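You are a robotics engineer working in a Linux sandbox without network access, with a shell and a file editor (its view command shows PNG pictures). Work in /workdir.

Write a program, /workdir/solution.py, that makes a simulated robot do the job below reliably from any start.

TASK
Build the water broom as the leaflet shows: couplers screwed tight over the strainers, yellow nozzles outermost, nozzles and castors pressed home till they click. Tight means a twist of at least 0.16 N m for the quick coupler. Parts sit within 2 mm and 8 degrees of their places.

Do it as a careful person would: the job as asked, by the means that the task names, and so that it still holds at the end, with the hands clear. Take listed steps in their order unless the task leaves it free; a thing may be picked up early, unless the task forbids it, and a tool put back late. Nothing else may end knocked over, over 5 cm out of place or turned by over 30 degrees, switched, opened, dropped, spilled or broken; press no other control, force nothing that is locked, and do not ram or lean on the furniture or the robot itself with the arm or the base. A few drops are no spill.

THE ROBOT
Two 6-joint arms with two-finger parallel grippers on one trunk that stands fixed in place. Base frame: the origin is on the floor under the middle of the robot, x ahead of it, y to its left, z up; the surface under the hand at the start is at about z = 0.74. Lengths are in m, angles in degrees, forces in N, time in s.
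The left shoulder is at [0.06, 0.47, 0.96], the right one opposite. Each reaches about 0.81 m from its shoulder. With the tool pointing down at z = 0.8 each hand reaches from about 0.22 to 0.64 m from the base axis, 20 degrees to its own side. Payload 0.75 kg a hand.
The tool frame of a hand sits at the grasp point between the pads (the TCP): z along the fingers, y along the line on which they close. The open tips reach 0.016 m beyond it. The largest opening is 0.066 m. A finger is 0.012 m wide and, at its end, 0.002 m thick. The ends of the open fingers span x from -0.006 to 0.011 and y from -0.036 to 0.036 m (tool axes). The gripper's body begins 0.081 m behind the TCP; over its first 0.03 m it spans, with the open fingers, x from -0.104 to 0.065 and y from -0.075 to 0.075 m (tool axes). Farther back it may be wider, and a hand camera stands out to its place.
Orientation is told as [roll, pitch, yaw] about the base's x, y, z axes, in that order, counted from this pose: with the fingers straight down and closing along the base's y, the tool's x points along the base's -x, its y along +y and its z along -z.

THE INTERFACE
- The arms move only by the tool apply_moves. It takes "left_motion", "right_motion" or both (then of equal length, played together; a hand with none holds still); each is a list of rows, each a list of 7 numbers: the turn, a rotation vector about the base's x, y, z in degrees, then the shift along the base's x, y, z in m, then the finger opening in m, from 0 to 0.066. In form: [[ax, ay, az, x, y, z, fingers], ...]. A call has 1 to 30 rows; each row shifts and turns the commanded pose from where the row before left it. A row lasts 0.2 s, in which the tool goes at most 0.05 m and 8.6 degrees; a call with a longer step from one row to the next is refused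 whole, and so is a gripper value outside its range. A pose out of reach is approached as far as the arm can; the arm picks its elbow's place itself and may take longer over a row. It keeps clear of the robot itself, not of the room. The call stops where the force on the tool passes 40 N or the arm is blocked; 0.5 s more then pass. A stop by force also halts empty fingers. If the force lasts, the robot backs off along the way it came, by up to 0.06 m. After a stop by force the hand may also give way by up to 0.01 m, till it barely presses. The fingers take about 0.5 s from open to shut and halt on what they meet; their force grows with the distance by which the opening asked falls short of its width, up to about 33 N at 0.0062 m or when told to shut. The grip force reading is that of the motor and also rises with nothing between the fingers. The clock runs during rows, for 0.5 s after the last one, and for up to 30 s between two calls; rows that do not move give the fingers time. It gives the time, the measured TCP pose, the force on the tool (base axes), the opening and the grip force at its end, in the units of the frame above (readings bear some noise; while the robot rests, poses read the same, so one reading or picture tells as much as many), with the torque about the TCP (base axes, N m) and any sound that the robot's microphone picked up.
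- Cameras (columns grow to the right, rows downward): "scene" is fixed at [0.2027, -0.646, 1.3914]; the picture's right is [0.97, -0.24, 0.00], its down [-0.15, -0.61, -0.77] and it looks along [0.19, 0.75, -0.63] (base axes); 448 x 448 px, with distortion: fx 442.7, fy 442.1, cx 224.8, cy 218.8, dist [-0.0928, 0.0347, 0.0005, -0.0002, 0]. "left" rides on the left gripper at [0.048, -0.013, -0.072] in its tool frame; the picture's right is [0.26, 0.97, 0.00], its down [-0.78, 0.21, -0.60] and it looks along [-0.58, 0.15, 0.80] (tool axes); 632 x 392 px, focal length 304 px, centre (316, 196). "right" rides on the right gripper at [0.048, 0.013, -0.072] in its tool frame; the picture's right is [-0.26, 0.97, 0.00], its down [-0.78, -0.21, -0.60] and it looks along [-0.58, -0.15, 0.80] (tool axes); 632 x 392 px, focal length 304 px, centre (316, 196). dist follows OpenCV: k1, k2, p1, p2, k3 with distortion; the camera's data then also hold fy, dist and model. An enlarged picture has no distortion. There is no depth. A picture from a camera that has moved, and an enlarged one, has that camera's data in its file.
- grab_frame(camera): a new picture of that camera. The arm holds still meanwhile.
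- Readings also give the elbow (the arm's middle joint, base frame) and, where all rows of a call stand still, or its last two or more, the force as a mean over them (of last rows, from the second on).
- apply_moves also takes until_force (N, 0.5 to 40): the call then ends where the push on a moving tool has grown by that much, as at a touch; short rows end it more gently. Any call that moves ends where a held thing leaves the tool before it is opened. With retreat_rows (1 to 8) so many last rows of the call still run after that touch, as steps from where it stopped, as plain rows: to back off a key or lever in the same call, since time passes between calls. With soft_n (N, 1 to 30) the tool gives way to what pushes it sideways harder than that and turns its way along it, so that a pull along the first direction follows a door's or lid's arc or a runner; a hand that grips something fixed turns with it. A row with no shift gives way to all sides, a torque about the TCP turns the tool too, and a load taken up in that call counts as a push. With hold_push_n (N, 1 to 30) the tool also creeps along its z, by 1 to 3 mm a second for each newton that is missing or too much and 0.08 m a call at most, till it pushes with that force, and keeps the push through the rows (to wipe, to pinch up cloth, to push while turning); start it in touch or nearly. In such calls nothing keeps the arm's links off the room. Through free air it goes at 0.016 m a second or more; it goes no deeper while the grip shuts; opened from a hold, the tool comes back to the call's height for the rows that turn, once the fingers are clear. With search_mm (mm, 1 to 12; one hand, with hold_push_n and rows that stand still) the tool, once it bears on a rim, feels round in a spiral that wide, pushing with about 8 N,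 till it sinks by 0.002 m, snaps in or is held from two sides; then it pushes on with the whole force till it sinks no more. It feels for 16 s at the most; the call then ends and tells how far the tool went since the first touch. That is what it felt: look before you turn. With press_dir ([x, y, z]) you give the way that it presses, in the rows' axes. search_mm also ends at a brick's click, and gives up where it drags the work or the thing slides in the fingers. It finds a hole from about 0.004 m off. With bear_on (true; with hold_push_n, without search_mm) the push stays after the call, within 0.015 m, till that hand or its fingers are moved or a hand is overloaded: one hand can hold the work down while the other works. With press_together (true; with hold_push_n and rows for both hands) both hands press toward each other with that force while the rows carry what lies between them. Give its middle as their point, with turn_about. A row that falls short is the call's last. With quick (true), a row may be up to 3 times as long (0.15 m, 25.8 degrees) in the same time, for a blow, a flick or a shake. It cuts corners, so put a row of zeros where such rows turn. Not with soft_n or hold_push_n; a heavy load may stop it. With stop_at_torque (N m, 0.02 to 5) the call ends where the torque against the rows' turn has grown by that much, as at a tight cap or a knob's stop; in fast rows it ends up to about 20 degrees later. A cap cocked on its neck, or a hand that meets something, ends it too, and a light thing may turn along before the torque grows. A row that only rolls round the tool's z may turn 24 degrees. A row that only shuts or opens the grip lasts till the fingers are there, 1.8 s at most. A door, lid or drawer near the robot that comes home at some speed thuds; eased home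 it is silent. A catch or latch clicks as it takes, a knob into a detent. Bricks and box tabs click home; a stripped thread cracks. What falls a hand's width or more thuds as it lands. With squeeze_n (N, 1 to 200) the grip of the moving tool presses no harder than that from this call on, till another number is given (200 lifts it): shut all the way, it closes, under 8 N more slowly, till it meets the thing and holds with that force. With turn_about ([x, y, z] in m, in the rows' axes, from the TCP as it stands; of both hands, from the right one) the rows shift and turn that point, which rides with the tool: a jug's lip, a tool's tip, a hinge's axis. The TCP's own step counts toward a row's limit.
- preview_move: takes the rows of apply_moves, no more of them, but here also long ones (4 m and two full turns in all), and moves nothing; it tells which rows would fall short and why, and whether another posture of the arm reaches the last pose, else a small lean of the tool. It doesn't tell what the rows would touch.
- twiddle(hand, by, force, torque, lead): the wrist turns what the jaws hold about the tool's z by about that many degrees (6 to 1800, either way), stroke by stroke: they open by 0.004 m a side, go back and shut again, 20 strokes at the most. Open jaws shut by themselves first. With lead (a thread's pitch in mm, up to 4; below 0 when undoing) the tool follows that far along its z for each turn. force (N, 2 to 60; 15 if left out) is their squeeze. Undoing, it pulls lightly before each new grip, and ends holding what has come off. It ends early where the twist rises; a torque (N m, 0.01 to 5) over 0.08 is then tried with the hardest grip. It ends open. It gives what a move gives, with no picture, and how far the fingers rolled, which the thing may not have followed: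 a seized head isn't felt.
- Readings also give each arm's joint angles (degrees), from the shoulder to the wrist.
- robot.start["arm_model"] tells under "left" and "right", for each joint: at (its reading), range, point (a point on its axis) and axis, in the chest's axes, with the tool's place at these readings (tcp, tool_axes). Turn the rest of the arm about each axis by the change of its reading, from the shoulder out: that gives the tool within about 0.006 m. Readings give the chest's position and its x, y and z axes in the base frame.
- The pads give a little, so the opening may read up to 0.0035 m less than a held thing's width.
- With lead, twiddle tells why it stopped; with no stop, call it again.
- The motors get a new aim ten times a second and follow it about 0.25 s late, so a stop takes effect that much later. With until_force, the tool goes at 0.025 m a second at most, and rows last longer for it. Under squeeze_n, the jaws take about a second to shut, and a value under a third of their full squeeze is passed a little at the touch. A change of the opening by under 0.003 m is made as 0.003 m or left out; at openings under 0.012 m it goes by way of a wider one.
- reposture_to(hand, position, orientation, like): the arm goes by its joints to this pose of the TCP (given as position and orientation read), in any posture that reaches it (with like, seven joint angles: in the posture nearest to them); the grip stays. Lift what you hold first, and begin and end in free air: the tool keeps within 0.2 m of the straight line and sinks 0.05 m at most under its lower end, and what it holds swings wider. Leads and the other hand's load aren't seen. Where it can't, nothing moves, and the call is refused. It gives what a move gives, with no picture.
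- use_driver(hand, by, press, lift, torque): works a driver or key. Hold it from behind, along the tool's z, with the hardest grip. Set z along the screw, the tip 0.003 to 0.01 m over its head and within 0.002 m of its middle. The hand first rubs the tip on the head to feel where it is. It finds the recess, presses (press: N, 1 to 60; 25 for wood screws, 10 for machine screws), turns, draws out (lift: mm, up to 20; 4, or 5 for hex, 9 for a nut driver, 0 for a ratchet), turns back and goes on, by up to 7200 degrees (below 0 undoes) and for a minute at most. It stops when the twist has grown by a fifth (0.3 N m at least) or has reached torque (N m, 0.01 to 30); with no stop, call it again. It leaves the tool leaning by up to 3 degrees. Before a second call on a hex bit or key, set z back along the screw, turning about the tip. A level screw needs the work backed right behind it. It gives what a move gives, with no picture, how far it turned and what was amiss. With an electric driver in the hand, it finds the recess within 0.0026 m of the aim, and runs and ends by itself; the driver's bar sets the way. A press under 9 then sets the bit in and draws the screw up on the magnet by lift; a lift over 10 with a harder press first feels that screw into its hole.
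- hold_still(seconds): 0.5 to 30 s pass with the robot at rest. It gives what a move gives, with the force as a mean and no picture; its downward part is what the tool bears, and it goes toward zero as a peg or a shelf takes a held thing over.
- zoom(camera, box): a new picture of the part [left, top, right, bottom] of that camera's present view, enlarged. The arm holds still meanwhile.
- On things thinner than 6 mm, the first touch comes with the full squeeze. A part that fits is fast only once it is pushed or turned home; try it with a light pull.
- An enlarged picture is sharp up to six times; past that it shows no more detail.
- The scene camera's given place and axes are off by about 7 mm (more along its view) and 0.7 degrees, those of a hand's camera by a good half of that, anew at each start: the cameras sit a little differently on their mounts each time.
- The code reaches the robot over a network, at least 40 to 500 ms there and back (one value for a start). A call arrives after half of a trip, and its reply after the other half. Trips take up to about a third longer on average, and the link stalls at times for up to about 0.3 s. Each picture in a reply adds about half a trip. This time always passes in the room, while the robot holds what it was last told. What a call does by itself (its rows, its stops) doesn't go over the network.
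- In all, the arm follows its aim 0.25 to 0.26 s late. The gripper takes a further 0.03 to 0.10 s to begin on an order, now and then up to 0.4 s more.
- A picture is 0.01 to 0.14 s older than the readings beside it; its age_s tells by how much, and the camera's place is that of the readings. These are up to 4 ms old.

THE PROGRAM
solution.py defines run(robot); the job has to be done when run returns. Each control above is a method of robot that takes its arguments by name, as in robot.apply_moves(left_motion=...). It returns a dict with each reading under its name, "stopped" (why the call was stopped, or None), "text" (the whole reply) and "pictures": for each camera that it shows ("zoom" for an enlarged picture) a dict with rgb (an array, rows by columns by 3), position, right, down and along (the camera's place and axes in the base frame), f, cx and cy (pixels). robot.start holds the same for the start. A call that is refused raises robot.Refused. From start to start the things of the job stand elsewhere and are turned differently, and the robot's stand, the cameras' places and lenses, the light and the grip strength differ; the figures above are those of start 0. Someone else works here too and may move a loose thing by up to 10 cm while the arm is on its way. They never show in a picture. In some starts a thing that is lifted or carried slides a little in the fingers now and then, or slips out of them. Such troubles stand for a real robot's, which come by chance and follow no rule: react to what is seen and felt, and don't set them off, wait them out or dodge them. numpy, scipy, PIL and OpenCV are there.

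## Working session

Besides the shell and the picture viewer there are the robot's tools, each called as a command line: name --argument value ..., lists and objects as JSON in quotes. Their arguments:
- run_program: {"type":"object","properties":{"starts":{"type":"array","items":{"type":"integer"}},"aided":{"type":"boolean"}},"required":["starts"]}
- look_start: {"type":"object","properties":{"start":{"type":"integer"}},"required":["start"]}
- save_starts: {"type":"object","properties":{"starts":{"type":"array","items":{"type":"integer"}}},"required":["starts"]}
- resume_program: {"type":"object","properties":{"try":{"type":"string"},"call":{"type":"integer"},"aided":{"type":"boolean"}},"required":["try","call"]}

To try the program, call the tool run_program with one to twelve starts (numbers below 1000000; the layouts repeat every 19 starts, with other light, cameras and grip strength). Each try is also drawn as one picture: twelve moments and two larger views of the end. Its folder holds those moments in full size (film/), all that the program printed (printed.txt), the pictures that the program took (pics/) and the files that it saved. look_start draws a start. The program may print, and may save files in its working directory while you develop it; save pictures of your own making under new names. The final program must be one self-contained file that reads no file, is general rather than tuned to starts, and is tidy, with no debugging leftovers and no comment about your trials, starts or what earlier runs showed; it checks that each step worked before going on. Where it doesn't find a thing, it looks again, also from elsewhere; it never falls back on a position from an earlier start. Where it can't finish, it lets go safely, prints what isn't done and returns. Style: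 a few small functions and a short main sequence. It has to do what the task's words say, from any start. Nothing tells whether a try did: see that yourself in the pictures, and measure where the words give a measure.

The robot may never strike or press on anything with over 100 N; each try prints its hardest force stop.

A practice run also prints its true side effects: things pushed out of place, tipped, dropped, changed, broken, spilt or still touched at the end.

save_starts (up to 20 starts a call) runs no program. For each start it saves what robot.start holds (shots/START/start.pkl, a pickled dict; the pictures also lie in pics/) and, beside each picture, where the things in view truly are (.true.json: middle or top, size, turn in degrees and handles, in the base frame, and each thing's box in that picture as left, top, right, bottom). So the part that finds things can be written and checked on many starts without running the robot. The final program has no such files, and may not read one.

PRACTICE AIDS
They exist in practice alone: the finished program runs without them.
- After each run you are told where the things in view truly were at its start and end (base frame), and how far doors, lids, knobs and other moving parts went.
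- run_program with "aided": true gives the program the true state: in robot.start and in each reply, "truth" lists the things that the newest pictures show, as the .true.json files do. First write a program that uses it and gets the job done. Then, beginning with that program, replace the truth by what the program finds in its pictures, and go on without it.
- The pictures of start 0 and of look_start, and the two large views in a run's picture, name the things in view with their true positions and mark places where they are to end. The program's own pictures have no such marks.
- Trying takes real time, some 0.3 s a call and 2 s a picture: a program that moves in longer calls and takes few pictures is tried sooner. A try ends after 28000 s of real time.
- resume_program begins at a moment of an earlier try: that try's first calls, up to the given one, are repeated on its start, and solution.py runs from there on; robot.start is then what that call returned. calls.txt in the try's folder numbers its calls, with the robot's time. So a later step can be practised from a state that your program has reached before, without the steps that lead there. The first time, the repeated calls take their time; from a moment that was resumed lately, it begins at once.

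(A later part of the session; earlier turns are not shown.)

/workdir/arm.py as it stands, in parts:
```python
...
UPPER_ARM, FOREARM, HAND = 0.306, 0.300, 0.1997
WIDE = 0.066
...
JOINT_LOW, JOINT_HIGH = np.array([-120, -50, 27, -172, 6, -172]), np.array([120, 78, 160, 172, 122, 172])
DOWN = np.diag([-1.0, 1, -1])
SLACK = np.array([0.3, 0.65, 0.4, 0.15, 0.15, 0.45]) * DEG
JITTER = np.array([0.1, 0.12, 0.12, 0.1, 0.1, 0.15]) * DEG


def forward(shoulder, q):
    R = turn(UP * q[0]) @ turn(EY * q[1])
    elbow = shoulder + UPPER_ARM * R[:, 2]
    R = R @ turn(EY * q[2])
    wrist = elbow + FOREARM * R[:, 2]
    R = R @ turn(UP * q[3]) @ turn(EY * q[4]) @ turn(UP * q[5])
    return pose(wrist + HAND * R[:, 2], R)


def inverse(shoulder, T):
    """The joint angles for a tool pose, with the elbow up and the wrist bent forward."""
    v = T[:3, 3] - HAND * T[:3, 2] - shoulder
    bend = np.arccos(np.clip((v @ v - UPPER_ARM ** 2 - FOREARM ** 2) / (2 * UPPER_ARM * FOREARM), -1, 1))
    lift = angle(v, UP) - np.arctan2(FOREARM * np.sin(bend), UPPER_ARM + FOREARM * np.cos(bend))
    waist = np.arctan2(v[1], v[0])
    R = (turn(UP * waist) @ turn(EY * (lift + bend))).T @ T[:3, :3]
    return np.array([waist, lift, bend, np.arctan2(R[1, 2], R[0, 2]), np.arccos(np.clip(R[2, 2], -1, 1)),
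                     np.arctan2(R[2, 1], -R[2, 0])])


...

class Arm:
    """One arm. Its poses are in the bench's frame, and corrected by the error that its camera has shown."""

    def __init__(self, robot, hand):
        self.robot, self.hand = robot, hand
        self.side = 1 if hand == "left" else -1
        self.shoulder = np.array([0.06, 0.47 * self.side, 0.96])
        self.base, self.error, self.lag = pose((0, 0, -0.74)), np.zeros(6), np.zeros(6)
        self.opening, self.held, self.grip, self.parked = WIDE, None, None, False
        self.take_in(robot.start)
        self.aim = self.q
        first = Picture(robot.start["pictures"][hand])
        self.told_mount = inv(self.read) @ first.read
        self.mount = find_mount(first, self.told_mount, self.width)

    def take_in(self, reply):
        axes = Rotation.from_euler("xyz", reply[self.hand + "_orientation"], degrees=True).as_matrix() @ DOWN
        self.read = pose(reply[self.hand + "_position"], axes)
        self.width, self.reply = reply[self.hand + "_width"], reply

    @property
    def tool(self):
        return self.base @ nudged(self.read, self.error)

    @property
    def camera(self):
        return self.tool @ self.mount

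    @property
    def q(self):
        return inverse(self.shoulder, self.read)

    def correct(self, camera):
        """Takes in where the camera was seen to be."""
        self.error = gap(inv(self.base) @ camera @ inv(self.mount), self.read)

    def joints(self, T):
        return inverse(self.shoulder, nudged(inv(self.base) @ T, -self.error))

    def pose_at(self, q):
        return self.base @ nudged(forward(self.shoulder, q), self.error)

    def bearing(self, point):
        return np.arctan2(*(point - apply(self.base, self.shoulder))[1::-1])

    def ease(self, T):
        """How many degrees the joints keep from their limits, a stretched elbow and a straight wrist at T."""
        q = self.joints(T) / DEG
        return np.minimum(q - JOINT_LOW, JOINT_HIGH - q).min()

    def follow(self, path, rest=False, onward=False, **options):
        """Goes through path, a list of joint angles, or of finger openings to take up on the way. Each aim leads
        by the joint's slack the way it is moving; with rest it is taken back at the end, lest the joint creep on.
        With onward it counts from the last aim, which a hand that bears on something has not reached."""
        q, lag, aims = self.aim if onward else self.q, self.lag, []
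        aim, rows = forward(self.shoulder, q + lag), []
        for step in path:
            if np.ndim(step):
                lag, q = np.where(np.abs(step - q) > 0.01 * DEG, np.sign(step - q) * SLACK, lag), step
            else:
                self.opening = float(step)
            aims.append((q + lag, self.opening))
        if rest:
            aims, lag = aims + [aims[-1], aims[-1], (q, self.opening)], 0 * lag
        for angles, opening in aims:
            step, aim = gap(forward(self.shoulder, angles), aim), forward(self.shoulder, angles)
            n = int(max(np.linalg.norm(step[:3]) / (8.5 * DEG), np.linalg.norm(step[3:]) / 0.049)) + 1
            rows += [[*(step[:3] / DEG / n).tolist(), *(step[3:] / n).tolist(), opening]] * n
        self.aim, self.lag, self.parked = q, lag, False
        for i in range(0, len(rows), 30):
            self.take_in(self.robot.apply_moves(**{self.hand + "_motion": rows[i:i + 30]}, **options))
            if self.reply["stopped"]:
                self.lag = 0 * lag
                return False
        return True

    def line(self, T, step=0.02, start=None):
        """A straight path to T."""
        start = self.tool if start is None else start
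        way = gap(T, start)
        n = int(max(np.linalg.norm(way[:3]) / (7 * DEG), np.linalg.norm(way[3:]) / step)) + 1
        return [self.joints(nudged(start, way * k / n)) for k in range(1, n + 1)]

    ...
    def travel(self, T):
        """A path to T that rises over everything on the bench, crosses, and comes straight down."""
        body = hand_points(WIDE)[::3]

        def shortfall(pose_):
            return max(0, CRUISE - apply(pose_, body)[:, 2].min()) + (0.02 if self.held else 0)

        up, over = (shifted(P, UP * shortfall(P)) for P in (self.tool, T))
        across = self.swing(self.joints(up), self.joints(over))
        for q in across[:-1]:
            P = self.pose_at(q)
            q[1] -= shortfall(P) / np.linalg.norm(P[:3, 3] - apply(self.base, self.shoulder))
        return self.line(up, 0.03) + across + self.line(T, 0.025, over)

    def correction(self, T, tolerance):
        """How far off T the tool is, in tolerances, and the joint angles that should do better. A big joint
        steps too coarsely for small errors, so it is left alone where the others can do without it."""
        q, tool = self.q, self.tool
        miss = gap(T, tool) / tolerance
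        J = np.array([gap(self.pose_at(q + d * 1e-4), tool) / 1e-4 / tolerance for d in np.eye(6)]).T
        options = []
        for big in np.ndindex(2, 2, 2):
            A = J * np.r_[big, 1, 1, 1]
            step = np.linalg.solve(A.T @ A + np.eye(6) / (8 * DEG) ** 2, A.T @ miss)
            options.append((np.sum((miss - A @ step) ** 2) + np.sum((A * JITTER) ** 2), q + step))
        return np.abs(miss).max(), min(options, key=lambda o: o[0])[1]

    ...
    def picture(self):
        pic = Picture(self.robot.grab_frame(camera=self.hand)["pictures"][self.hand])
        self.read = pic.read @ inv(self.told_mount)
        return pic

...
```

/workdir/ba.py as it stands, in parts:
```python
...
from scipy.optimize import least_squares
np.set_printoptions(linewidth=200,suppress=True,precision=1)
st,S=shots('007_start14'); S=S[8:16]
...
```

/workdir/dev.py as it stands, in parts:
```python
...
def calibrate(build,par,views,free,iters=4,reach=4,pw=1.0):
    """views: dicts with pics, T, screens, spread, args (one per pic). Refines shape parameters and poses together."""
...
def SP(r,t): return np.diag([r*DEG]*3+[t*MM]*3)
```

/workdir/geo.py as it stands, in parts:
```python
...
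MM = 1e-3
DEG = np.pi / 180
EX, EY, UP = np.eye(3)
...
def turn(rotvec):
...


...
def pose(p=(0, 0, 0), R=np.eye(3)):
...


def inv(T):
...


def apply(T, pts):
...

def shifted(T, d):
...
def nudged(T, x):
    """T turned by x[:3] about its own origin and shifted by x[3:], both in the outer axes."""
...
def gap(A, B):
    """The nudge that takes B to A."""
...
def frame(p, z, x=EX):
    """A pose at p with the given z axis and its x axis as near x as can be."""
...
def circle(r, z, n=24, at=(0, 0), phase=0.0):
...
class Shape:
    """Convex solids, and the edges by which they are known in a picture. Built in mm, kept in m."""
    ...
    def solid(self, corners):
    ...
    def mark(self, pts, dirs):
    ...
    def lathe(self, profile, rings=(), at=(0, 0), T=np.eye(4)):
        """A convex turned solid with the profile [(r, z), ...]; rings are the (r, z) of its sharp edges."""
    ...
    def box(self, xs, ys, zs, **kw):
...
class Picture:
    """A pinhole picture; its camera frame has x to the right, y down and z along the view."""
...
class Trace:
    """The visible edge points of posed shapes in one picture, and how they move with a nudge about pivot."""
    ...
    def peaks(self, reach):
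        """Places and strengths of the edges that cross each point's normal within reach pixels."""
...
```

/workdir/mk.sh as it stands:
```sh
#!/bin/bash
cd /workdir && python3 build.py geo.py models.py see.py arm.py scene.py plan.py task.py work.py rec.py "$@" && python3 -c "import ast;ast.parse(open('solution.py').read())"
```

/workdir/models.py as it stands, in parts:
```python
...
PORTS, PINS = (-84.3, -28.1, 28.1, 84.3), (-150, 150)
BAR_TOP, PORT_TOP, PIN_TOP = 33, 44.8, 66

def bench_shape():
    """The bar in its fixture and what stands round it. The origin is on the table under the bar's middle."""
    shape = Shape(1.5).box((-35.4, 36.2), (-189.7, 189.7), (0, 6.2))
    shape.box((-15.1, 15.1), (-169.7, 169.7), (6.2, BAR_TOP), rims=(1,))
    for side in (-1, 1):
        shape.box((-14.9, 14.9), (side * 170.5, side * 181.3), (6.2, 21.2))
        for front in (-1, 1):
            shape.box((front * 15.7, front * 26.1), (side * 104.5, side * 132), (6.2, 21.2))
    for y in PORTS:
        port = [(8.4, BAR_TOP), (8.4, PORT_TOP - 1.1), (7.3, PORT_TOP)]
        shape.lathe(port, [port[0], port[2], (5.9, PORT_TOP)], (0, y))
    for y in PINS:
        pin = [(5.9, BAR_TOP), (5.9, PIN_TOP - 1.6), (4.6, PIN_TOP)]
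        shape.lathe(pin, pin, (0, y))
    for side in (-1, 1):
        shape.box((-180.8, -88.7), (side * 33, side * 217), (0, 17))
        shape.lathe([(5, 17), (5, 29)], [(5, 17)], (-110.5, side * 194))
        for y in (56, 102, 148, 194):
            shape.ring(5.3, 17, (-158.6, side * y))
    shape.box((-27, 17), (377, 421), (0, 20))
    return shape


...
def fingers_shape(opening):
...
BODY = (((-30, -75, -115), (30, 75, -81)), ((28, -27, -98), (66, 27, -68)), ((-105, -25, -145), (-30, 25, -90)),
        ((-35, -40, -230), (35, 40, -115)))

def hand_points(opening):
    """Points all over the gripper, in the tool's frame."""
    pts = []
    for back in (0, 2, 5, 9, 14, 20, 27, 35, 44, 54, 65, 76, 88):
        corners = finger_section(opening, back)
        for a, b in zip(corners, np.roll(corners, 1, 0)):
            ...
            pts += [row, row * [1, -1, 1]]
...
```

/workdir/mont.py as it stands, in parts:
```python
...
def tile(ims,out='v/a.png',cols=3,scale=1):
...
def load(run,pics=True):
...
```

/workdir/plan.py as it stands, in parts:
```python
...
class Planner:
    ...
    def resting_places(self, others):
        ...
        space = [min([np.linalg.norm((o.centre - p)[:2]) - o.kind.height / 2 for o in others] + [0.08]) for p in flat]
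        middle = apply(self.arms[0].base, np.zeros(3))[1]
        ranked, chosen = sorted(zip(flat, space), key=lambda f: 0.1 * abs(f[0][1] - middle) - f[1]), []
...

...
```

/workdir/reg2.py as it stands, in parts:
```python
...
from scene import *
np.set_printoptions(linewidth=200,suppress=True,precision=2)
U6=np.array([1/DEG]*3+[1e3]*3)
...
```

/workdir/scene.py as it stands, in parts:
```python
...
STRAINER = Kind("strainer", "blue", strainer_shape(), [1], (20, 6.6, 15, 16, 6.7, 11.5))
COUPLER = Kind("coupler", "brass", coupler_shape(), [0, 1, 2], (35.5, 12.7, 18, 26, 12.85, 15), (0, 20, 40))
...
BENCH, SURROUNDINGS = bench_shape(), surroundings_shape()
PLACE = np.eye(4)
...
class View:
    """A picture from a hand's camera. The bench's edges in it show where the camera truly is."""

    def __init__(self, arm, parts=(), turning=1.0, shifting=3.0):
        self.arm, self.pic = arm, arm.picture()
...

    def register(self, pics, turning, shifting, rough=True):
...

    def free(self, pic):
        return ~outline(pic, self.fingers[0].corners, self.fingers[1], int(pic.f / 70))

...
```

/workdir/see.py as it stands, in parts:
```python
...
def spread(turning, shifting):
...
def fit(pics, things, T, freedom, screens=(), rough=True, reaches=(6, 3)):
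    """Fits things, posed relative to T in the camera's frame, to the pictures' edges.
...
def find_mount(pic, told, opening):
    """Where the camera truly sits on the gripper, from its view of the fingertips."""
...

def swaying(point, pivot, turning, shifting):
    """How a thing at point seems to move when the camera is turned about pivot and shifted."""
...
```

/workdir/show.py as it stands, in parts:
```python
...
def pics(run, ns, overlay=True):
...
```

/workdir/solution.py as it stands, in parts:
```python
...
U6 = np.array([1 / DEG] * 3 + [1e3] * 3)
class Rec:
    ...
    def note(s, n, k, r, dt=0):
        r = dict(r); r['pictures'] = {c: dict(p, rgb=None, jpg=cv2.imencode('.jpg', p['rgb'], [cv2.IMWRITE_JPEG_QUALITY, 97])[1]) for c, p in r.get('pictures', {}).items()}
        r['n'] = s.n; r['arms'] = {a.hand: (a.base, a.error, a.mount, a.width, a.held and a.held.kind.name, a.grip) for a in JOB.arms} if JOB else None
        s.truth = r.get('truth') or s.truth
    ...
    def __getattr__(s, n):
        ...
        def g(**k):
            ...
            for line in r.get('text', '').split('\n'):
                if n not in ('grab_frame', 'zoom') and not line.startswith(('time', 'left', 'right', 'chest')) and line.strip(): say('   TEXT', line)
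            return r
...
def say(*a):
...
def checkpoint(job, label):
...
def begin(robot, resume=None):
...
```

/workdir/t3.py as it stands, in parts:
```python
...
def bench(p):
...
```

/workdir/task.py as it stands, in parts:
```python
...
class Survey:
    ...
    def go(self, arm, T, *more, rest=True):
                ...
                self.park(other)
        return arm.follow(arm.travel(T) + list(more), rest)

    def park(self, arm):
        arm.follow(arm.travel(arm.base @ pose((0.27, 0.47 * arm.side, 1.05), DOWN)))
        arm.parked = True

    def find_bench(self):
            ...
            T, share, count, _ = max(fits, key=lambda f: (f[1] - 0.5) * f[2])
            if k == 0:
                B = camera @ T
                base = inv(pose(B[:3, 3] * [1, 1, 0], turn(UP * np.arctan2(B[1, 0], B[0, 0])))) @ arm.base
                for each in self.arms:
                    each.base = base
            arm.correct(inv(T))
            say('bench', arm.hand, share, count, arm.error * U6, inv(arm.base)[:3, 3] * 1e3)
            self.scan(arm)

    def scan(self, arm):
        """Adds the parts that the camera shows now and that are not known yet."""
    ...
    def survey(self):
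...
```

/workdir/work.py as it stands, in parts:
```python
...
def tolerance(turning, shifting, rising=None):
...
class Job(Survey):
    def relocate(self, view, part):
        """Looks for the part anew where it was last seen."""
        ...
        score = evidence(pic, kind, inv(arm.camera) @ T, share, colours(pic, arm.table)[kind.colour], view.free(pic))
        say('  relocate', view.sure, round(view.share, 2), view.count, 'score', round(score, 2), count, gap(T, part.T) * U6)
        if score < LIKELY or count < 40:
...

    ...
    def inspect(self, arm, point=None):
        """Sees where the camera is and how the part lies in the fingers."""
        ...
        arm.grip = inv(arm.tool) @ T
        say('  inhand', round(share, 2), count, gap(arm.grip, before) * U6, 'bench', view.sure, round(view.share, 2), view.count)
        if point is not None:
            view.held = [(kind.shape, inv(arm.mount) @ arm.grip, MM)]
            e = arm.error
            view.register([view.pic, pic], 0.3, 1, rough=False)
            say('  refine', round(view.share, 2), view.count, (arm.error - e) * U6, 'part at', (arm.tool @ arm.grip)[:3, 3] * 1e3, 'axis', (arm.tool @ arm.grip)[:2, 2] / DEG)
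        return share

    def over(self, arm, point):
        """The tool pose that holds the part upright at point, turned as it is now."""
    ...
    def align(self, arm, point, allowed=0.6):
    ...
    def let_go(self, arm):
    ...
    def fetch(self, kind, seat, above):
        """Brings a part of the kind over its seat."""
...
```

```bash
cd /workdir && export OMP_NUM_THREADS=1 OPENBLAS_NUM_THREADS=1 && cat > ov1.py <<'E'
import sys
from dev import load,pickle,tile
from scene import *
def overlay(pic,things,screens,k=1):
    t=Trace(pic,things,np.zeros(3),screens); pl,st=t.peaks(3); ok=(st*(abs(pl)<1.5)).max(1)
    im=cv2.resize(pic.rgb,None,fx=k,fy=k,interpolation=cv2.INTER_CUBIC)
    for (u,v),o in zip((t.uv+.5)*k-.5,ok): cv2.circle(im,(int(round(u)),int(round(v))),1 if k>1 else 0,(0,255,0) if o>0.5 else (255,0,0),-1)
    return np.ascontiguousarray(im[::-1,::-1])
if __name__=='__main__':
    run=sys.argv[1]; L={e[2]['n']:e[2] for e in load(run,False)}; V={v['n']:v for v in pickle.load(open(f'reg_{run}.pkl','rb'))}; ims=[]
    for n in map(int,sys.argv[2:]):
        v=V[n]
        for m in (n,n+1):
            p=list(L[m]['pictures'].values())[0]; p['rgb']=cv2.imdecode(p['jpg'],1)
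            ims.append(overlay(Picture(p),[(BENCH,inv(v['cam']))],[(fingers_shape(L[n]['arms'][v['hand']][3]),inv(v['mount']),MM)],1.5))
    tile(ims,'v/a.png',2)
E
python3 ov1.py 011_start1 111 55 140
```

```text
(no output)
```

View /workdir/v/a.png

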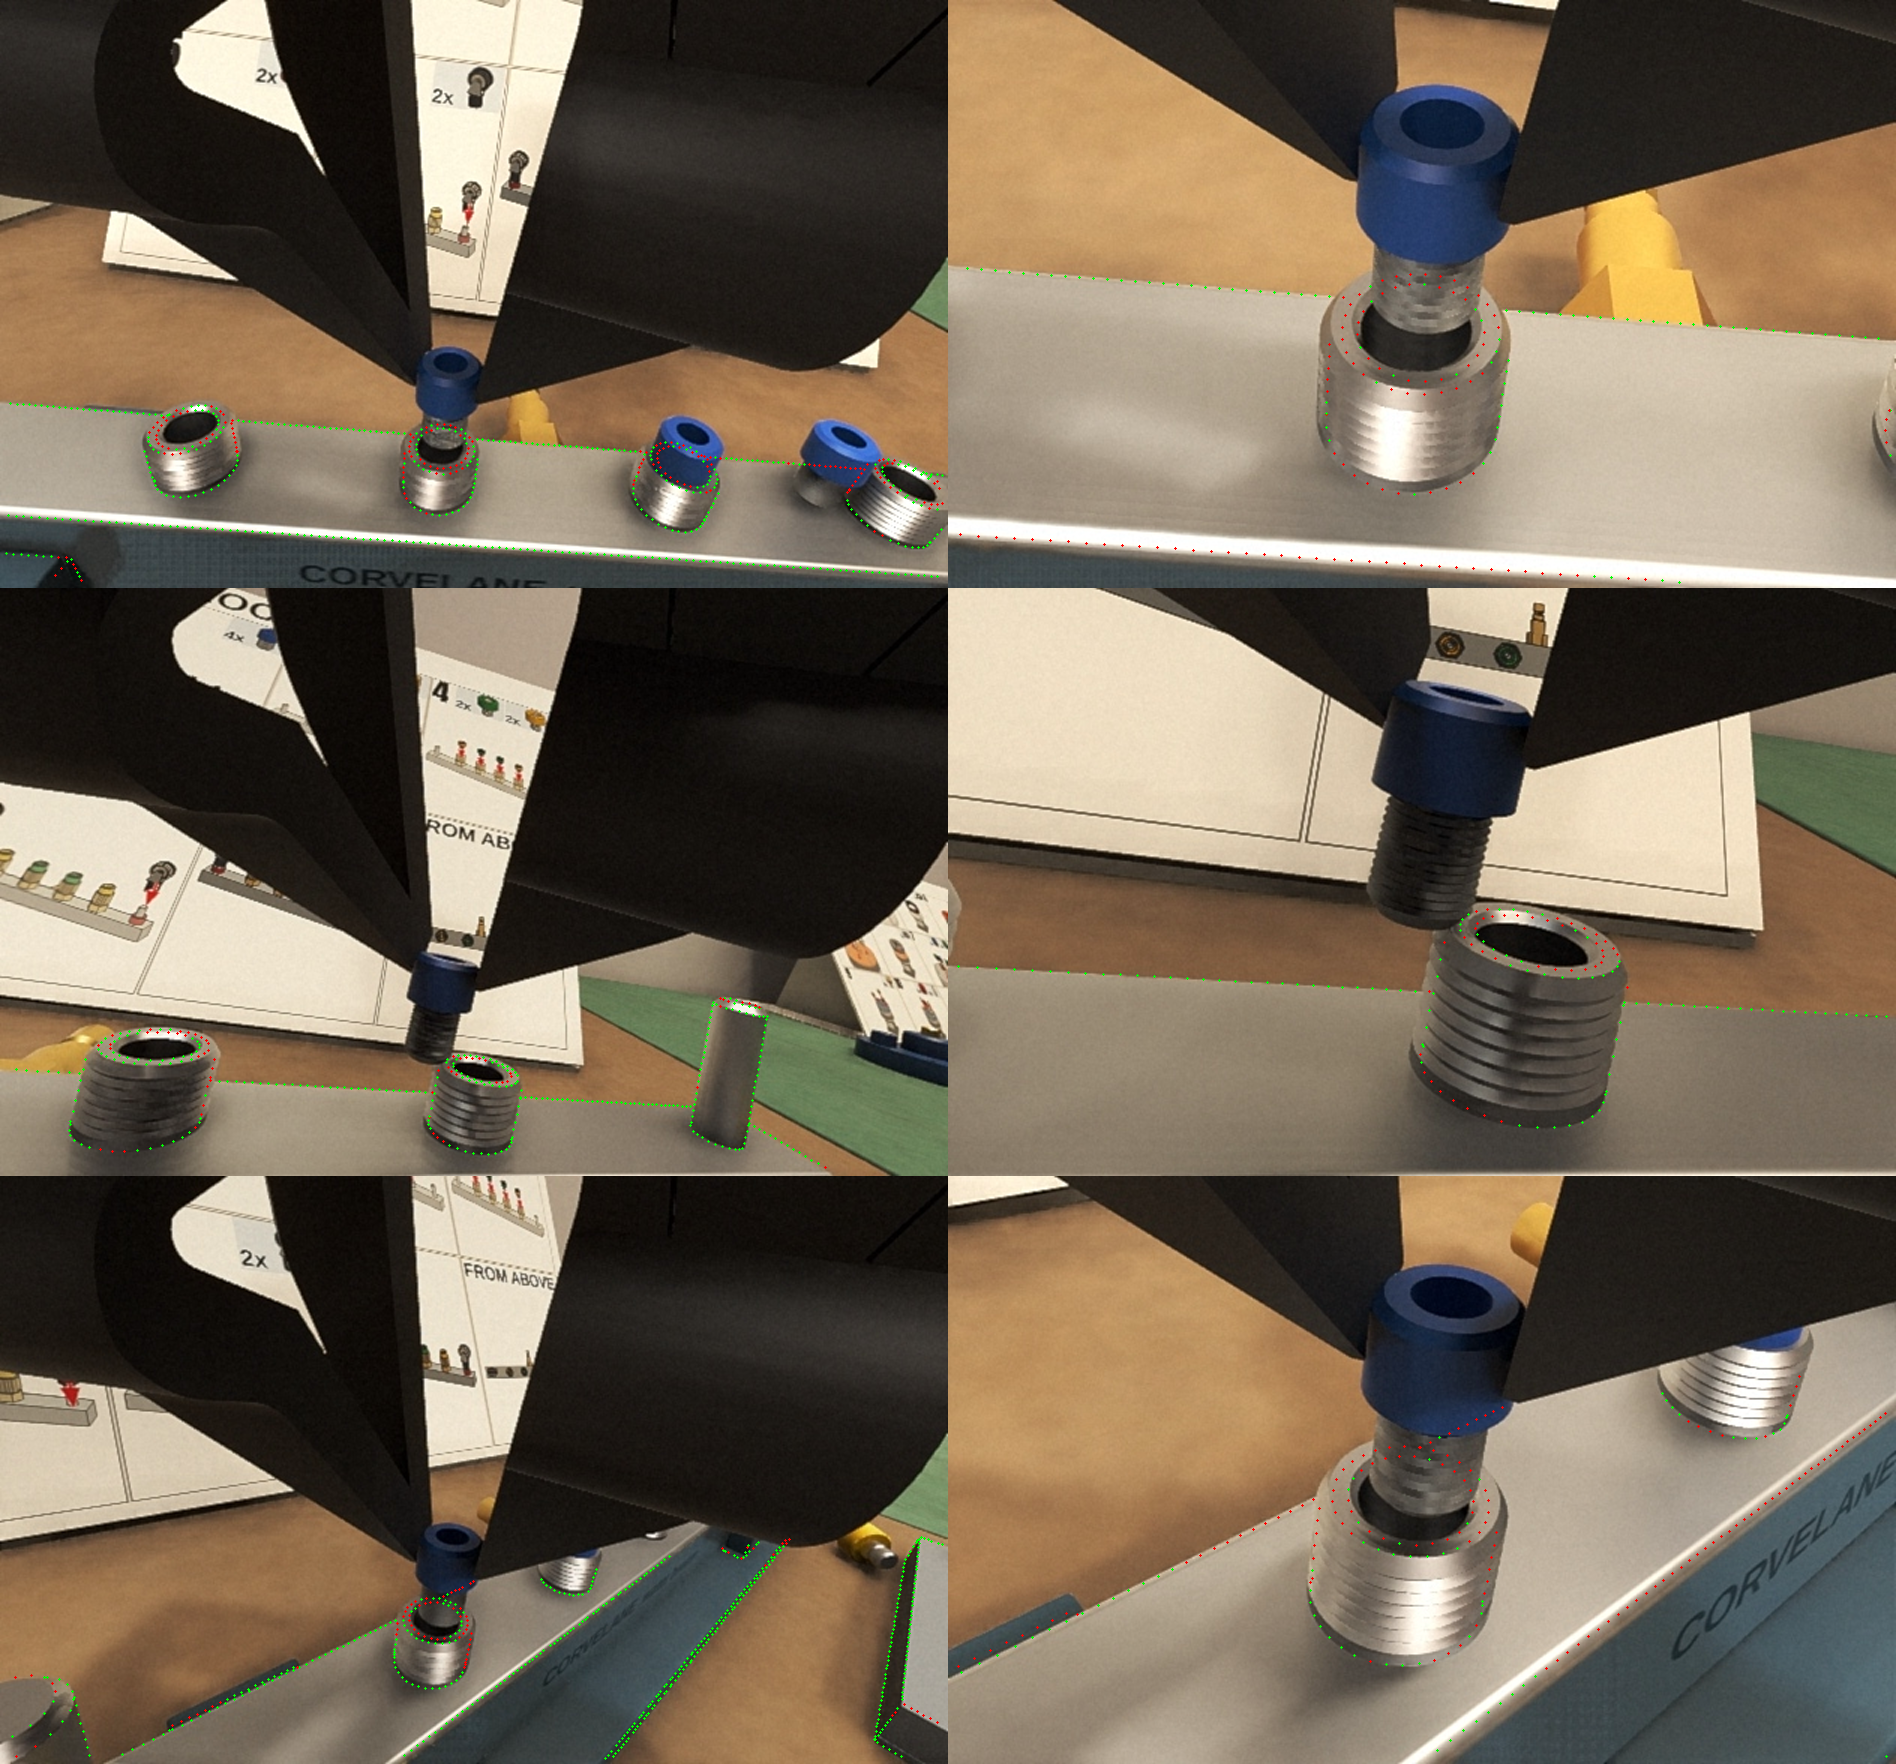

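```bash
cd /workdir && export OMP_NUM_THREADS=1 OPENBLAS_NUM_THREADS=1 && cat > barcal3.py <<'E'
from dev import load,pickle,tile,calibrate,SP
from ov1 import *
def build(p):
    shape = Shape(1.5).box((p['fx0'], p['fx1']), (-189.7, 189.7), (0, p['fz']))
    w,r,top,L=p['w'],p['r'],p['top'],p['L']
    sec=[(s*x,z) for s in(-1,1) for x,z in ((w,6.2),(w,top-r),(w-0.3*r,top-0.3*r),(w-r,top))]
    shape.solid([(x,y,z) for x,z in sec for y in (-L,L)])
    shape.tubes.append((np.array([w-r,-L,top-r])*MM,np.array([w-r,L,top-r])*MM,r*MM))
    shape.line((-w,-L,p['fe']),(-w,L,p['fe']),220)
    for side in (-1, 1):
        shape.line((-w+1,side*L,top),(w-1,side*L,top),18)
        shape.box((-14.9, 14.9), (side * 170.5, side * 181.3), (6.2, 21.2))
        for front in (-1, 1):
            shape.box((front * 15.7, front * 26.1), (side * 104.5, side * 132), (6.2, 21.2))
    for k in (-3,-1,1,3):
        y=k*p['pitch']; shape.lathe([(p['pr'],top),(p['pr'],p['bz']-0.4),(p['pr']-0.3,p['bz'])],[],(0,y))
        for r,z in ((p['baser'],top+0.01),(p['topr'],p['pz']),(p['chr'],p['pz']),(p['br'],p['bz']+0.01)):
            shape.mark(circle(r,z,40,(0,y)),circle(1,0,40,phase=np.pi/2))
    for k in (-1,1):
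        y=k*p['piny']; shape.lathe([(p['pinr'],top),(p['pinr'],p['pinz']-p['pinc']),(p['pintr'],p['pinz'])],[],(0,y))
        for r,z in ((p['pinr'],top+0.01),(p['pinr'],p['pinz']-p['pinc']),(p['pintr'],p['pinz'])):
            shape.mark(circle(r,z,28,(0,y)),circle(1,0,28,phase=np.pi/2))
    for side in (-1, 1):
        shape.box((-180.8, -88.7), (side * 33, side * 217), (0, 17))
    return shape
par=dict(fx0=-35.4,fx1=36.2,fz=6.2,w=15.1,r=2.0,top=33,L=169.7,fe=31.5,pitch=28.1,pr=8.4,bz=44.1,baser=8.3,topr=7.3,pz=44.8,chr=5.9,br=5.1,piny=150,pinr=5.9,pinz=66,pinc=1.6,pintr=4.6)
views=[]
for run,ns in (('011_start1',(52,55,58,62,65,74,77,84,87,101,106,111,119,132,135,140,145,155)),('011_start4',(51,56,63,78,83,87,92,102,120,127,130,145,149,152,159))):
    L={e[2]['n']:e[2] for e in load(run,False)}; V={v['n']:v for v in pickle.load(open(f'reg_{run}.pkl','rb'))}
    for n in ns:
        v=V[n]; pics=[]
        for m in (n,n+1):
            p=list(L[m]['pictures'].values())[0]; p['rgb']=cv2.imdecode(p['jpg'],1); pics.append(Picture(p))
        A=L[n+1]['arms'][v['hand']]; sc=[(fingers_shape(A[3]),inv(v['mount']),MM)]
        if A[4]: sc.append((STRAINER.shape,inv(v['mount'])@A[5],2*MM))
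        views.append(dict(pics=pics,T=inv(v['cam']),screens=sc,spread=SP(1,3)))
for reach,its in ((5,3),(3,3)):
    par=calibrate(build,par,views,[k for k in par if k not in('top','pitch')],its,reach,pw=4.0)
pickle.dump((par,[v['T'] for v in views]),open('barcal3.pkl','wb'))
S=build(par); tile([overlay(views[k]['pics'][j],[(S,views[k]['T'])],views[k]['screens'],1.5) for k,j in ((11,1),(1,1),(15,1),(19,1),(21,0),(26,1))],'v/a.png',2)
E
time python3 barcal3.py
```

```text
fx0=-35.63(0.02) fx1=36.38(0.04) fz=6.37(0.02) w=15.07(0.02) r=0.53(0.05) L=168.73(0.05) fe=31.70(0.03) pr=8.46(0.01) bz=44.00(0.01) baser=8.41(0.01) topr=7.42(0.01) pz=44.72(0.01) chr=5.85(0.01) br=5.17(0.01) piny=149.90(0.02) pinr=5.83(0.01) pinz=65.87(0.03) pinc=1.55(0.04) pintr=4.50(0.02) | scores [0.65 0.69 0.71 0.71 0.74 0.61 0.64 0.57 0.83 0.47 0.59 0.55 0.55 0.5  0.55 0.56 0.62 0.54 0.63 0.6  0.63 0.57 0.65 0.65 0.64 0.61 0.53 0.53 0.71 0.54 0.57 0.54 0.58]
fx0=-35.61(0.02) fx1=36.50(0.06) fz=6.36(0.03) w=14.87(0.01) r=-0.02(0.00) L=168.63(0.05) fe=31.63(0.03) pr=8.55(0.01) bz=43.94(0.01) baser=8.54(0.01) topr=7.61(0.01) pz=44.75(0.01) chr=5.84(0.01) br=5.15(0.01) piny=149.90(0.02) pinr=5.88(0.01) pinz=65.84(0.03) pinc=1.64(0.04) pintr=4.43(0.02) | scores [0.71 0.73 0.75 0.72 0.8  0.75 0.76 0.63 0.83 0.66 0.68 0.67 0.58 0.58 0.68 0.64 0.67 0.56 0.73 0.77 0.72 0.58 0.66 0.68 0.66 0.61 0.65 0.64 0.75 0.66 0.71 0.69 0.65]
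real	0m12.347s
user	0m12.051s
sys	0m0.283s
```

View /workdir/v/a.png

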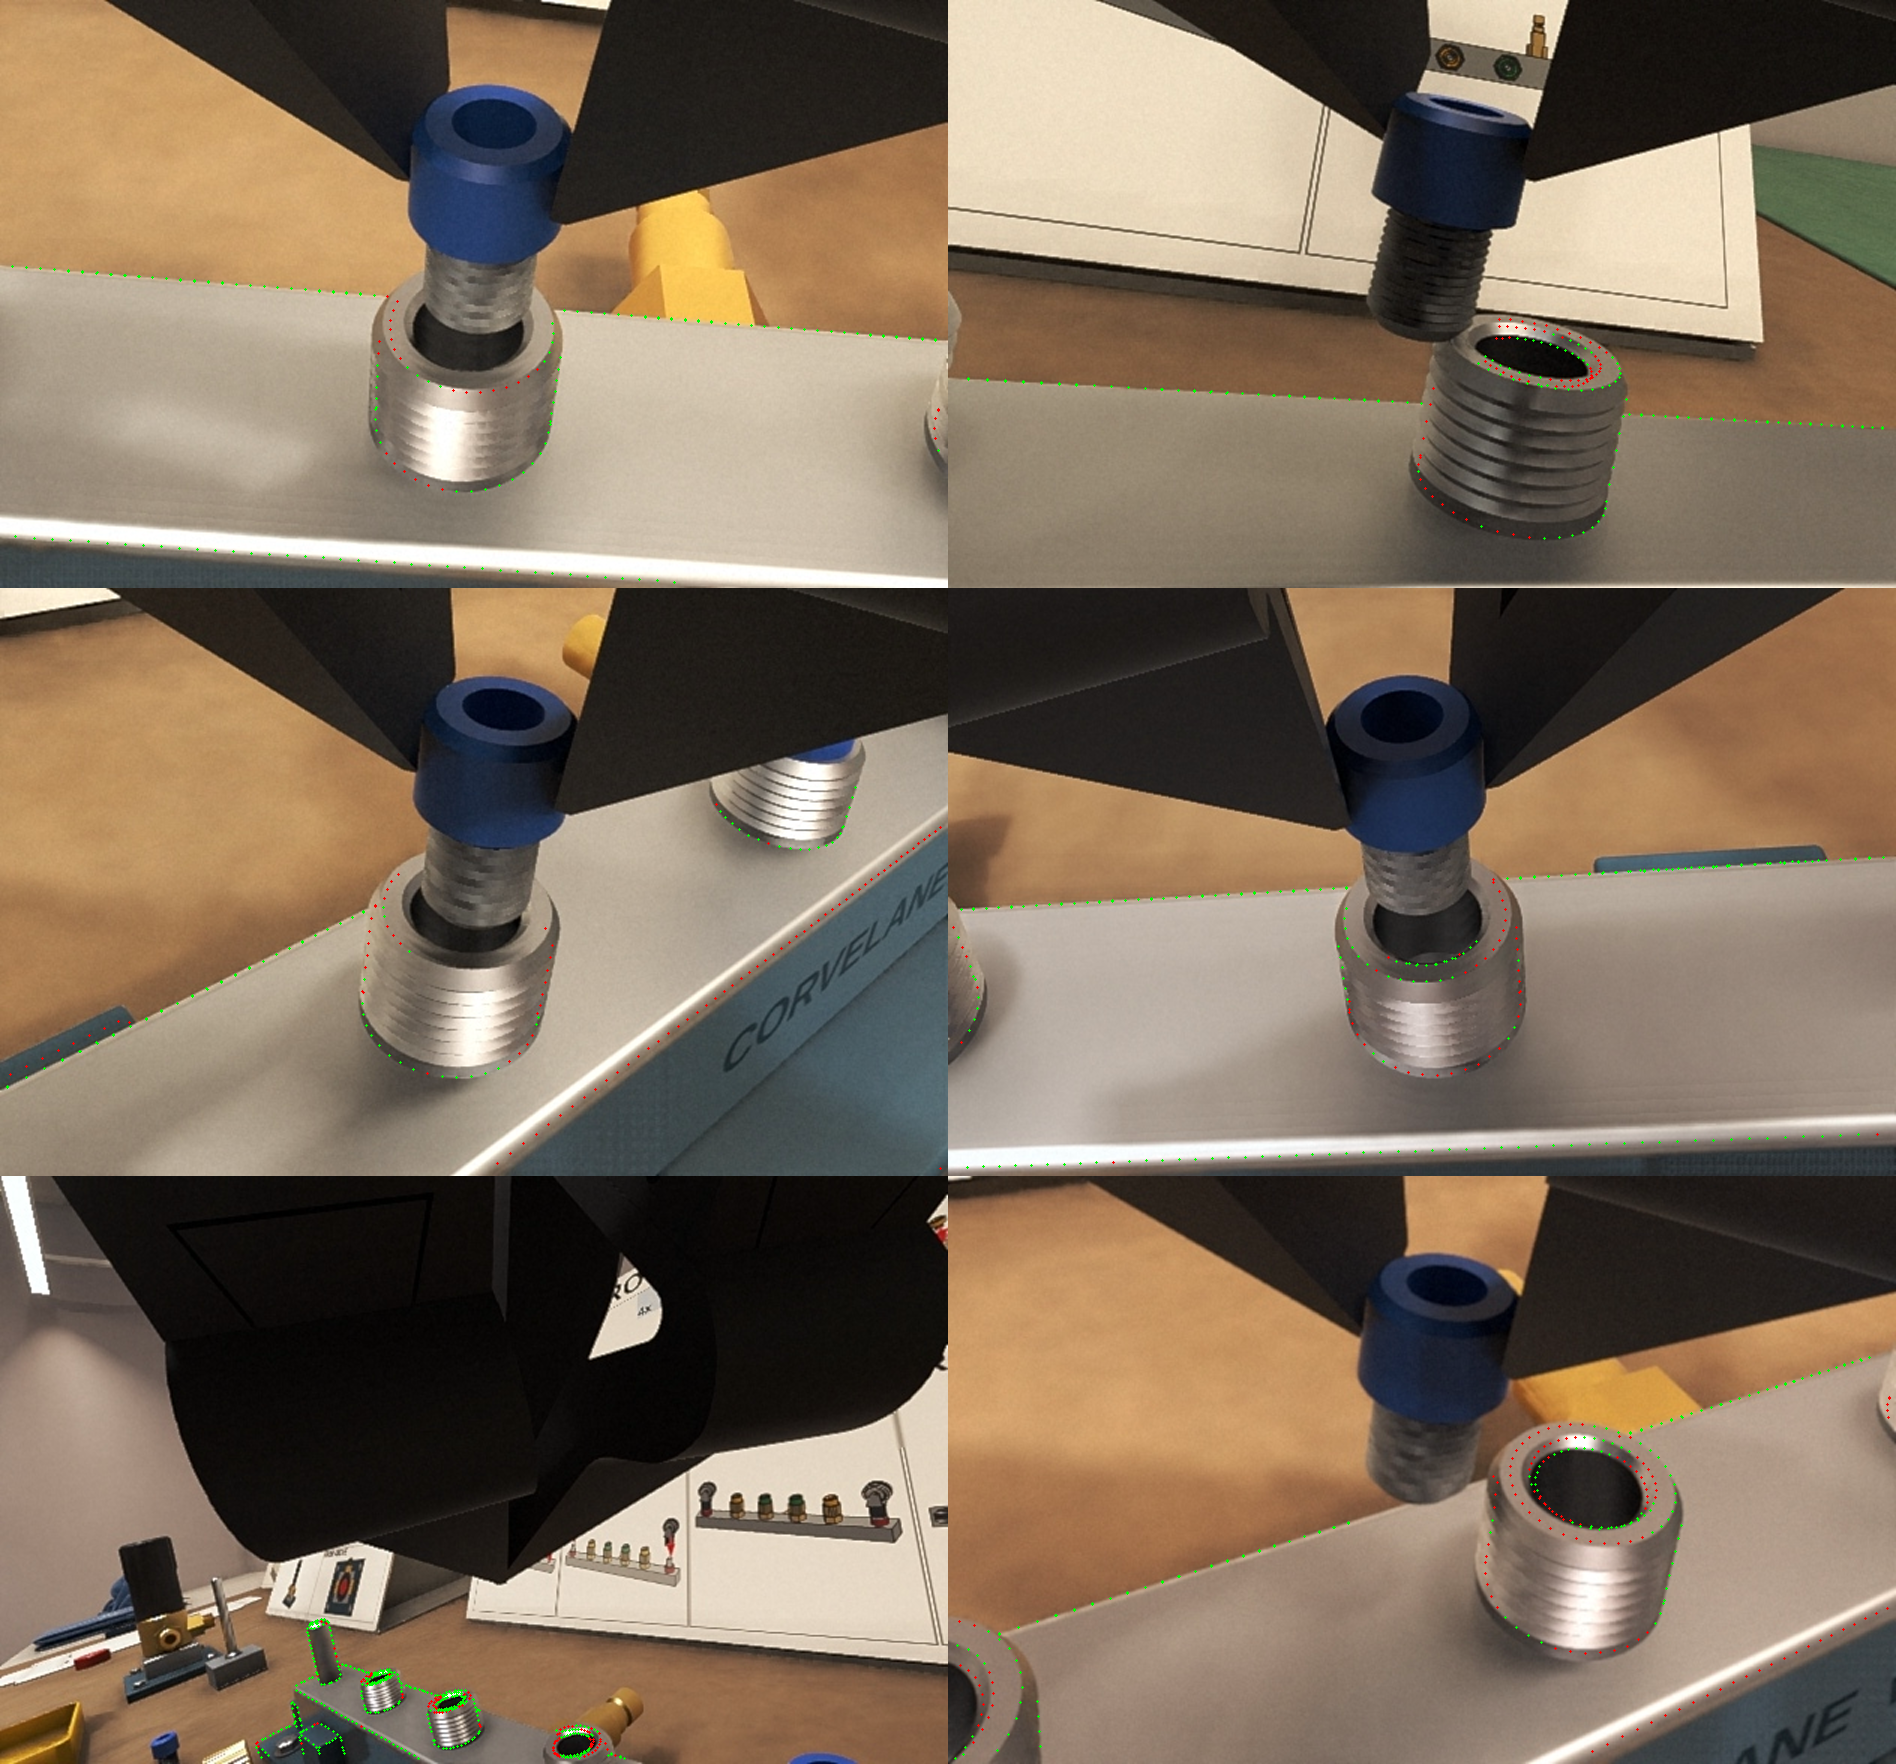

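```bash
cd /workdir && python3 - <<'E'
import re
s=open('models.py').read()
s=s.replace('''    shape = Shape(1.5).box((-35.4, 36.2), (-189.7, 189.7), (0, 6.2))
    shape.box((-15.1, 15.1), (-169.7, 169.7), (6.2, BAR_TOP), rims=(1,))
    for side in (-1, 1):
''','''    shape = Shape(1.5).box((-35.6, 36.4), (-189.7, 189.7), (0, 6.3))
    shape.box((-14.9, 14.9), (-168.7, 168.7), (6.3, BAR_TOP), rims=()).line((14.9, -168, BAR_TOP), (14.9, 168, BAR_TOP))
    for side in (-1, 1):
        shape.line((-14, side * 168.7, BAR_TOP), (14, side * 168.7, BAR_TOP))
''').replace('(6.2, 21.2)','(6.3, 21.2)')
s=s.replace('''        port = [(8.4, BAR_TOP), (8.4, PORT_TOP - 1.1), (7.3, PORT_TOP)]
        shape.lathe(port, [port[0], port[2], (5.9, PORT_TOP)], (0, y))
''','''        port = [(8.6, BAR_TOP), (8.6, PORT_TOP - 1.1), (8.3, PORT_TOP - 0.85)]
        shape.lathe(port, [port[0], (7.6, PORT_TOP), (5.15, PORT_TOP - 0.8)], (0, y))
''').replace("pin = [(5.9, BAR_TOP), (5.9, PIN_TOP - 1.6), (4.6, PIN_TOP)]","pin = [(5.9, BAR_TOP), (5.9, PIN_TOP - 1.6), (4.45, PIN_TOP)]").replace("33, 44.8, 66","33, 44.8, 65.9")
s=s.replace('''def hand_points(opening):''','''BODY_CORNERS = np.array([corner for box in BODY for corner in itertools.product(*zip(*box))]) * MM


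def hand_points(opening):''')
open('models.py','w').write(s)

s=open('arm.py').read()
s=s.replace('''def forward(shoulder, q):
    R = turn(UP * q[0]) @ turn(EY * q[1])
    elbow = shoulder + UPPER_ARM * R[:, 2]
''','''def forward(q):
    """The tool's pose from the shoulder."""
    R = turn(UP * q[0]) @ turn(EY * q[1])
    elbow = UPPER_ARM * R[:, 2]
''').replace('def inverse(shoulder, T):','def inverse(T):').replace("v = T[:3, 3] - HAND * T[:3, 2] - shoulder","v = T[:3, 3] - HAND * T[:3, 2]")
s=s.replace('forward(self.shoulder, ','forward(')
a=s.index('class Arm:'); b=s.index('    def follow(')
s=s[:a]+'''class Arm:
    """One arm. Its poses are in the bench's frame. What its camera sees of the bench teaches it where its shoulder
    is (root), how its joints and its hand are off their readings (offsets, bias), and what error is left just now."""

    def __init__(self, robot, hand):
        self.robot, self.hand = robot, hand
        self.side = 1 if hand == "left" else -1
        self.shoulder = np.array([0.06, 0.47 * self.side, 0.96])
        self.root, self.offsets, self.bias = pose(self.shoulder - UP * 0.74), np.zeros(6), np.eye(4)
        self.doubt, self.error, self.lag = np.diag(FIRST_DOUBT ** 2), np.zeros(6), np.zeros(6)
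        self.opening, self.held, self.grip, self.parked = WIDE, None, None, False
        self.take_in(robot.start)
        self.aim = self.q
        first = Picture(robot.start["pictures"][hand])
        self.told_mount = inv(forward(self.q)) @ shifted(first.read, -self.shoulder)
        self.mount = find_mount(first, self.told_mount, self.width)

    def take_in(self, reply):
        axes = Rotation.from_euler("xyz", reply[self.hand + "_orientation"], degrees=True).as_matrix() @ DOWN
        self.q = inverse(pose(reply[self.hand + "_position"] - self.shoulder, axes))
        self.width, self.reply = reply[self.hand + "_width"], reply

    @property
    def tool(self):
        return self.pose_at(self.q)

    @property
    def camera(self):
        return self.tool @ self.mount

    def pose_at(self, q):
        return nudged(self.root @ forward(q + self.offsets) @ self.bias, self.error)

    def joints(self, T):
        return inverse(inv(self.root) @ nudged(T, -self.error) @ inv(self.bias)) - self.offsets

    def jacobian(self):
        tool = self.tool
        return np.array([gap(self.pose_at(self.q + d * 1e-4), tool) / 1e-4 for d in np.eye(6)]).T

    def sensitivity(self):
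        """How the tool moves with the offsets, the root and the bias."""
        tool, by_root = self.tool, np.eye(6)
        by_root[3:, :3] = np.cross(np.eye(3), tool[:3, 3] - self.root[:3, 3]).T
        return np.c_[self.jacobian(), by_root, np.kron(np.eye(2), tool[:3, :3])]

    def sway(self):
        """How far the tool may be from where it is reckoned to be."""
        J = self.sensitivity()
        return np.linalg.cholesky(J @ self.doubt @ J.T + spread(0.6, 2) ** 2)

    def learn(self, tool, information=None):
        """Takes in where the tool was seen to be, by a Kalman step if the sighting's information is given."""
        self.error = np.zeros(6)
        if information is not None:
            J = self.sensitivity()
            noise = np.linalg.inv(information + np.eye(6)) + spread(0.5, 1.3) ** 2
            gain = self.doubt @ J.T @ np.linalg.inv(J @ self.doubt @ J.T + noise)
            step = gain @ gap(tool, self.tool)
            self.offsets, self.root = self.offsets + step[:6], nudged(self.root, step[6:12])
            self.bias = self.bias @ nudged(np.eye(4), step[12:])
            self.doubt = self.doubt - gain @ J @ self.doubt + np.diag(FIRST_DOUBT ** 2) * 1e-4
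        self.error = gap(tool, self.tool)

    def bearing(self, point):
        return np.arctan2(*(point - self.root[:3, 3])[1::-1])

    def ease(self, T):
        """How many degrees the joints keep from their limits, a stretched elbow and a straight wrist at T,
        or how many mm the gripper keeps from the trunk, whichever is less."""
        q = self.joints(T) / DEG
        out, _, up = (apply(T, BODY_CORNERS) - self.root[:3, 3] - TRUNK).T
        return min(np.minimum(q - JOINT_LOW, JOINT_HIGH - q).min(), (np.hypot(out, up.clip(0)).min() - TRUNK_RADIUS) / MM)

'''+s[b:]
s=s.replace("JITTER =","TRUNK, TRUNK_RADIUS = np.array([-0.05, 0, -0.18]), 0.165\nFIRST_DOUBT = np.r_[np.array([1, 0.7, 0.9, 2.5, 2, 2.5, 0.4, 0.4, 1.2]) * DEG, 0.025, 0.025, 0.004, spread(0.6, 2).diagonal()]\nJITTER =")
s=s.replace("np.linalg.norm(P[:3, 3] - apply(self.base, self.shoulder))","np.linalg.norm(P[:3, 3] - self.root[:3, 3])")
s=s.replace('''        q, tool = self.q, self.tool
        miss = gap(T, tool) / tolerance
        J = np.array([gap(self.pose_at(q + d * 1e-4), tool) / 1e-4 / tolerance for d in np.eye(6)]).T
        options = []
''','''        miss, J, options = gap(T, self.tool) / tolerance, self.jacobian() / tolerance[:, None], []
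''').replace("np.sum((A * JITTER) ** 2), q + step))","np.sum((A * JITTER) ** 2), self.q + step))")
s=s.replace("self.read = pic.read @ inv(self.told_mount)","self.q = inverse(shifted(pic.read @ inv(self.told_mount), -self.shoulder))")
open('arm.py','w').write(s)

s=open('see.py').read()
s=s[:s.index('def swaying')].rstrip()+'\n'
open('see.py','w').write(s)

s=open('scene.py').read()
a=s.index('    def __init__(self, arm, parts=(), turning'); b=s.index('    def free(self')
s=s[:a]+'''    def __init__(self, arm, parts):
        self.arm, self.pic = arm, arm.picture()
        self.fingers = (fingers_shape(arm.width), inv(arm.mount), MM)
        self.fixed = [(BENCH, PLACE)] + [(p.kind.shape, p.T) for p in parts if p.seat is not None and p is not arm.held]
        sway, rng = arm.sway(), np.random.default_rng(0)
        fits = [self.fit_bench([self.pic], arm.tool, sway)]
        while len(fits) < 12 and max(f[0] for f in fits) < 0.7 and fits[0][1] > 100:
            fits.append(self.fit_bench([self.pic], nudged(arm.tool, 1.5 * sway @ rng.normal(size=6)), sway))
        self.share, self.count, tool, information = max(fits, key=lambda f: f[0] * (f[1] > 120))
        self.sure = self.share > 0.62 and self.count > 120
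        self.moved = len(fits), gap(tool, arm.tool)
        if self.sure:
            arm.learn(tool, information)

    def fit_bench(self, pics, tool, sway, rough=True, margin=2 * MM):
        """Fits the tool's pose by the bench. Gives the share of edge points found, their number, pose, information."""
        arm, here = self.arm, pose(tool[:3, 3])
        T = inv(tool @ arm.mount) @ here
        axes = np.kron(np.eye(2), T[:3, :3])
        held = [(arm.held.kind.shape, inv(arm.mount) @ arm.grip, margin)] if arm.held else []
        T, share, count, information = fit(pics, [(shape, inv(here) @ A) for shape, A in self.fixed], T, axes @ sway,
                                           [self.fingers] + held, rough)
        return share, count, here @ inv(T) @ inv(arm.mount), axes.T @ information @ axes

    def refine(self, pic):
        """Sharpens the tool's pose by an enlarged picture."""
        if self.sure:
            self.share, self.count, tool, _ = self.fit_bench([self.pic, pic], self.arm.tool, spread(0.4, 1), False, 0.6 * MM)
            self.arm.learn(tool)

'''+s[b:]
open('scene.py','w').write(s)

s=open('plan.py').read()
s=s.replace("middle = apply(self.arms[0].base, np.zeros(3))[1]","middle = np.mean([arm.root[1, 3] for arm in self.arms])")
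open('plan.py','w').write(s)

s=open('task.py').read()
s=s.replace("arm.base @ pose((0.27, 0.47 * arm.side, 1.05), DOWN)","arm.root @ pose((0.23, 0, 0.09), DOWN)")
s=s.replace("        return arm.follow(arm.travel(T) + list(more), rest)","        arm.error = np.zeros(6)\n        return arm.follow(arm.travel(T) + list(more), rest)")
a=s.index("            if k == 0:\n"); b=s.index("            self.scan(arm)")
s=s[:a]+'''            if k == 0:
                shift = (camera @ T)[:3, 3] * [1, 1, 0]
                for each in self.arms:
                    each.root = shifted(each.root, -shift)
            arm.learn(inv(T) @ inv(arm.mount))
            say('bench', arm.hand, share, count, arm.error * U6, arm.root[:3, 3] * 1e3)
'''+s[b:]
open('task.py','w').write(s)

s=open('work.py').read()
s=s.replace('''            view.held = [(kind.shape, inv(arm.mount) @ arm.grip, MM)]
            e = arm.error
            view.register([view.pic, pic], 0.3, 1, rough=False)
''','''            e = arm.error
            view.refine(pic)
''').replace("'bench', view.sure, round(view.share, 2), view.count)","'bench', view.sure, round(view.share, 2), view.count, view.moved[0], view.moved[1] * U6)")
s=s.replace("round(view.share, 2), view.count, 'score'","round(view.share, 2), view.count, view.moved[0], view.moved[1] * U6, 'score'")
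open('work.py','w').write(s)
s=open('rec.py').read()
s=s.replace("(a.base, a.error, a.mount, a.width, a.held and a.held.kind.name, a.grip)","(a.tool, a.q, a.mount, a.width, a.held and a.held.kind.name, a.grip)")
s=s.replace("not line.startswith(('time', 'left', 'right', 'chest'))","not line.startswith(('time', 'left_', 'right_', 'chest', 'left joints', 'right joints'))")
s=s.replace("precision=2","precision=1")
open('rec.py','w').write(s)
E
cat > e3.py <<'E'
def run(robot):
    job = begin(robot)
    job.find_bench(); job.survey(); checkpoint(job, 'survey')
    for y in PORTS:
        seat = np.array([0, y, PORT_TOP - 11]) * MM
        arm = job.fetch(STRAINER, seat, 0.019)
        job.align(arm, seat + UP * 0.014)
        arm.follow(arm.line(job.over(arm, seat + UP * 0.0), 0.002), rest=True)
        job.inspect(arm, seat)
        part = arm.held
        job.let_go(arm)
        part.T = pose(seat)
        job.relocate(View(arm, job.parts), part)
        say('final', part.T[:3, 3] * 1e3, part.T[:2, 2] / DEG)
        part.T, part.seat = pose(seat), y
        checkpoint(job, f's{y:.0f}')
    seat = np.array([0, PORTS[2], 35]) * MM
    arm = job.fetch(COUPLER, seat, 0.028)
    job.align(arm, seat + UP * 0.022)
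    checkpoint(job, 'c')
E
./mk.sh e3.py
```

```text
(no output)
```

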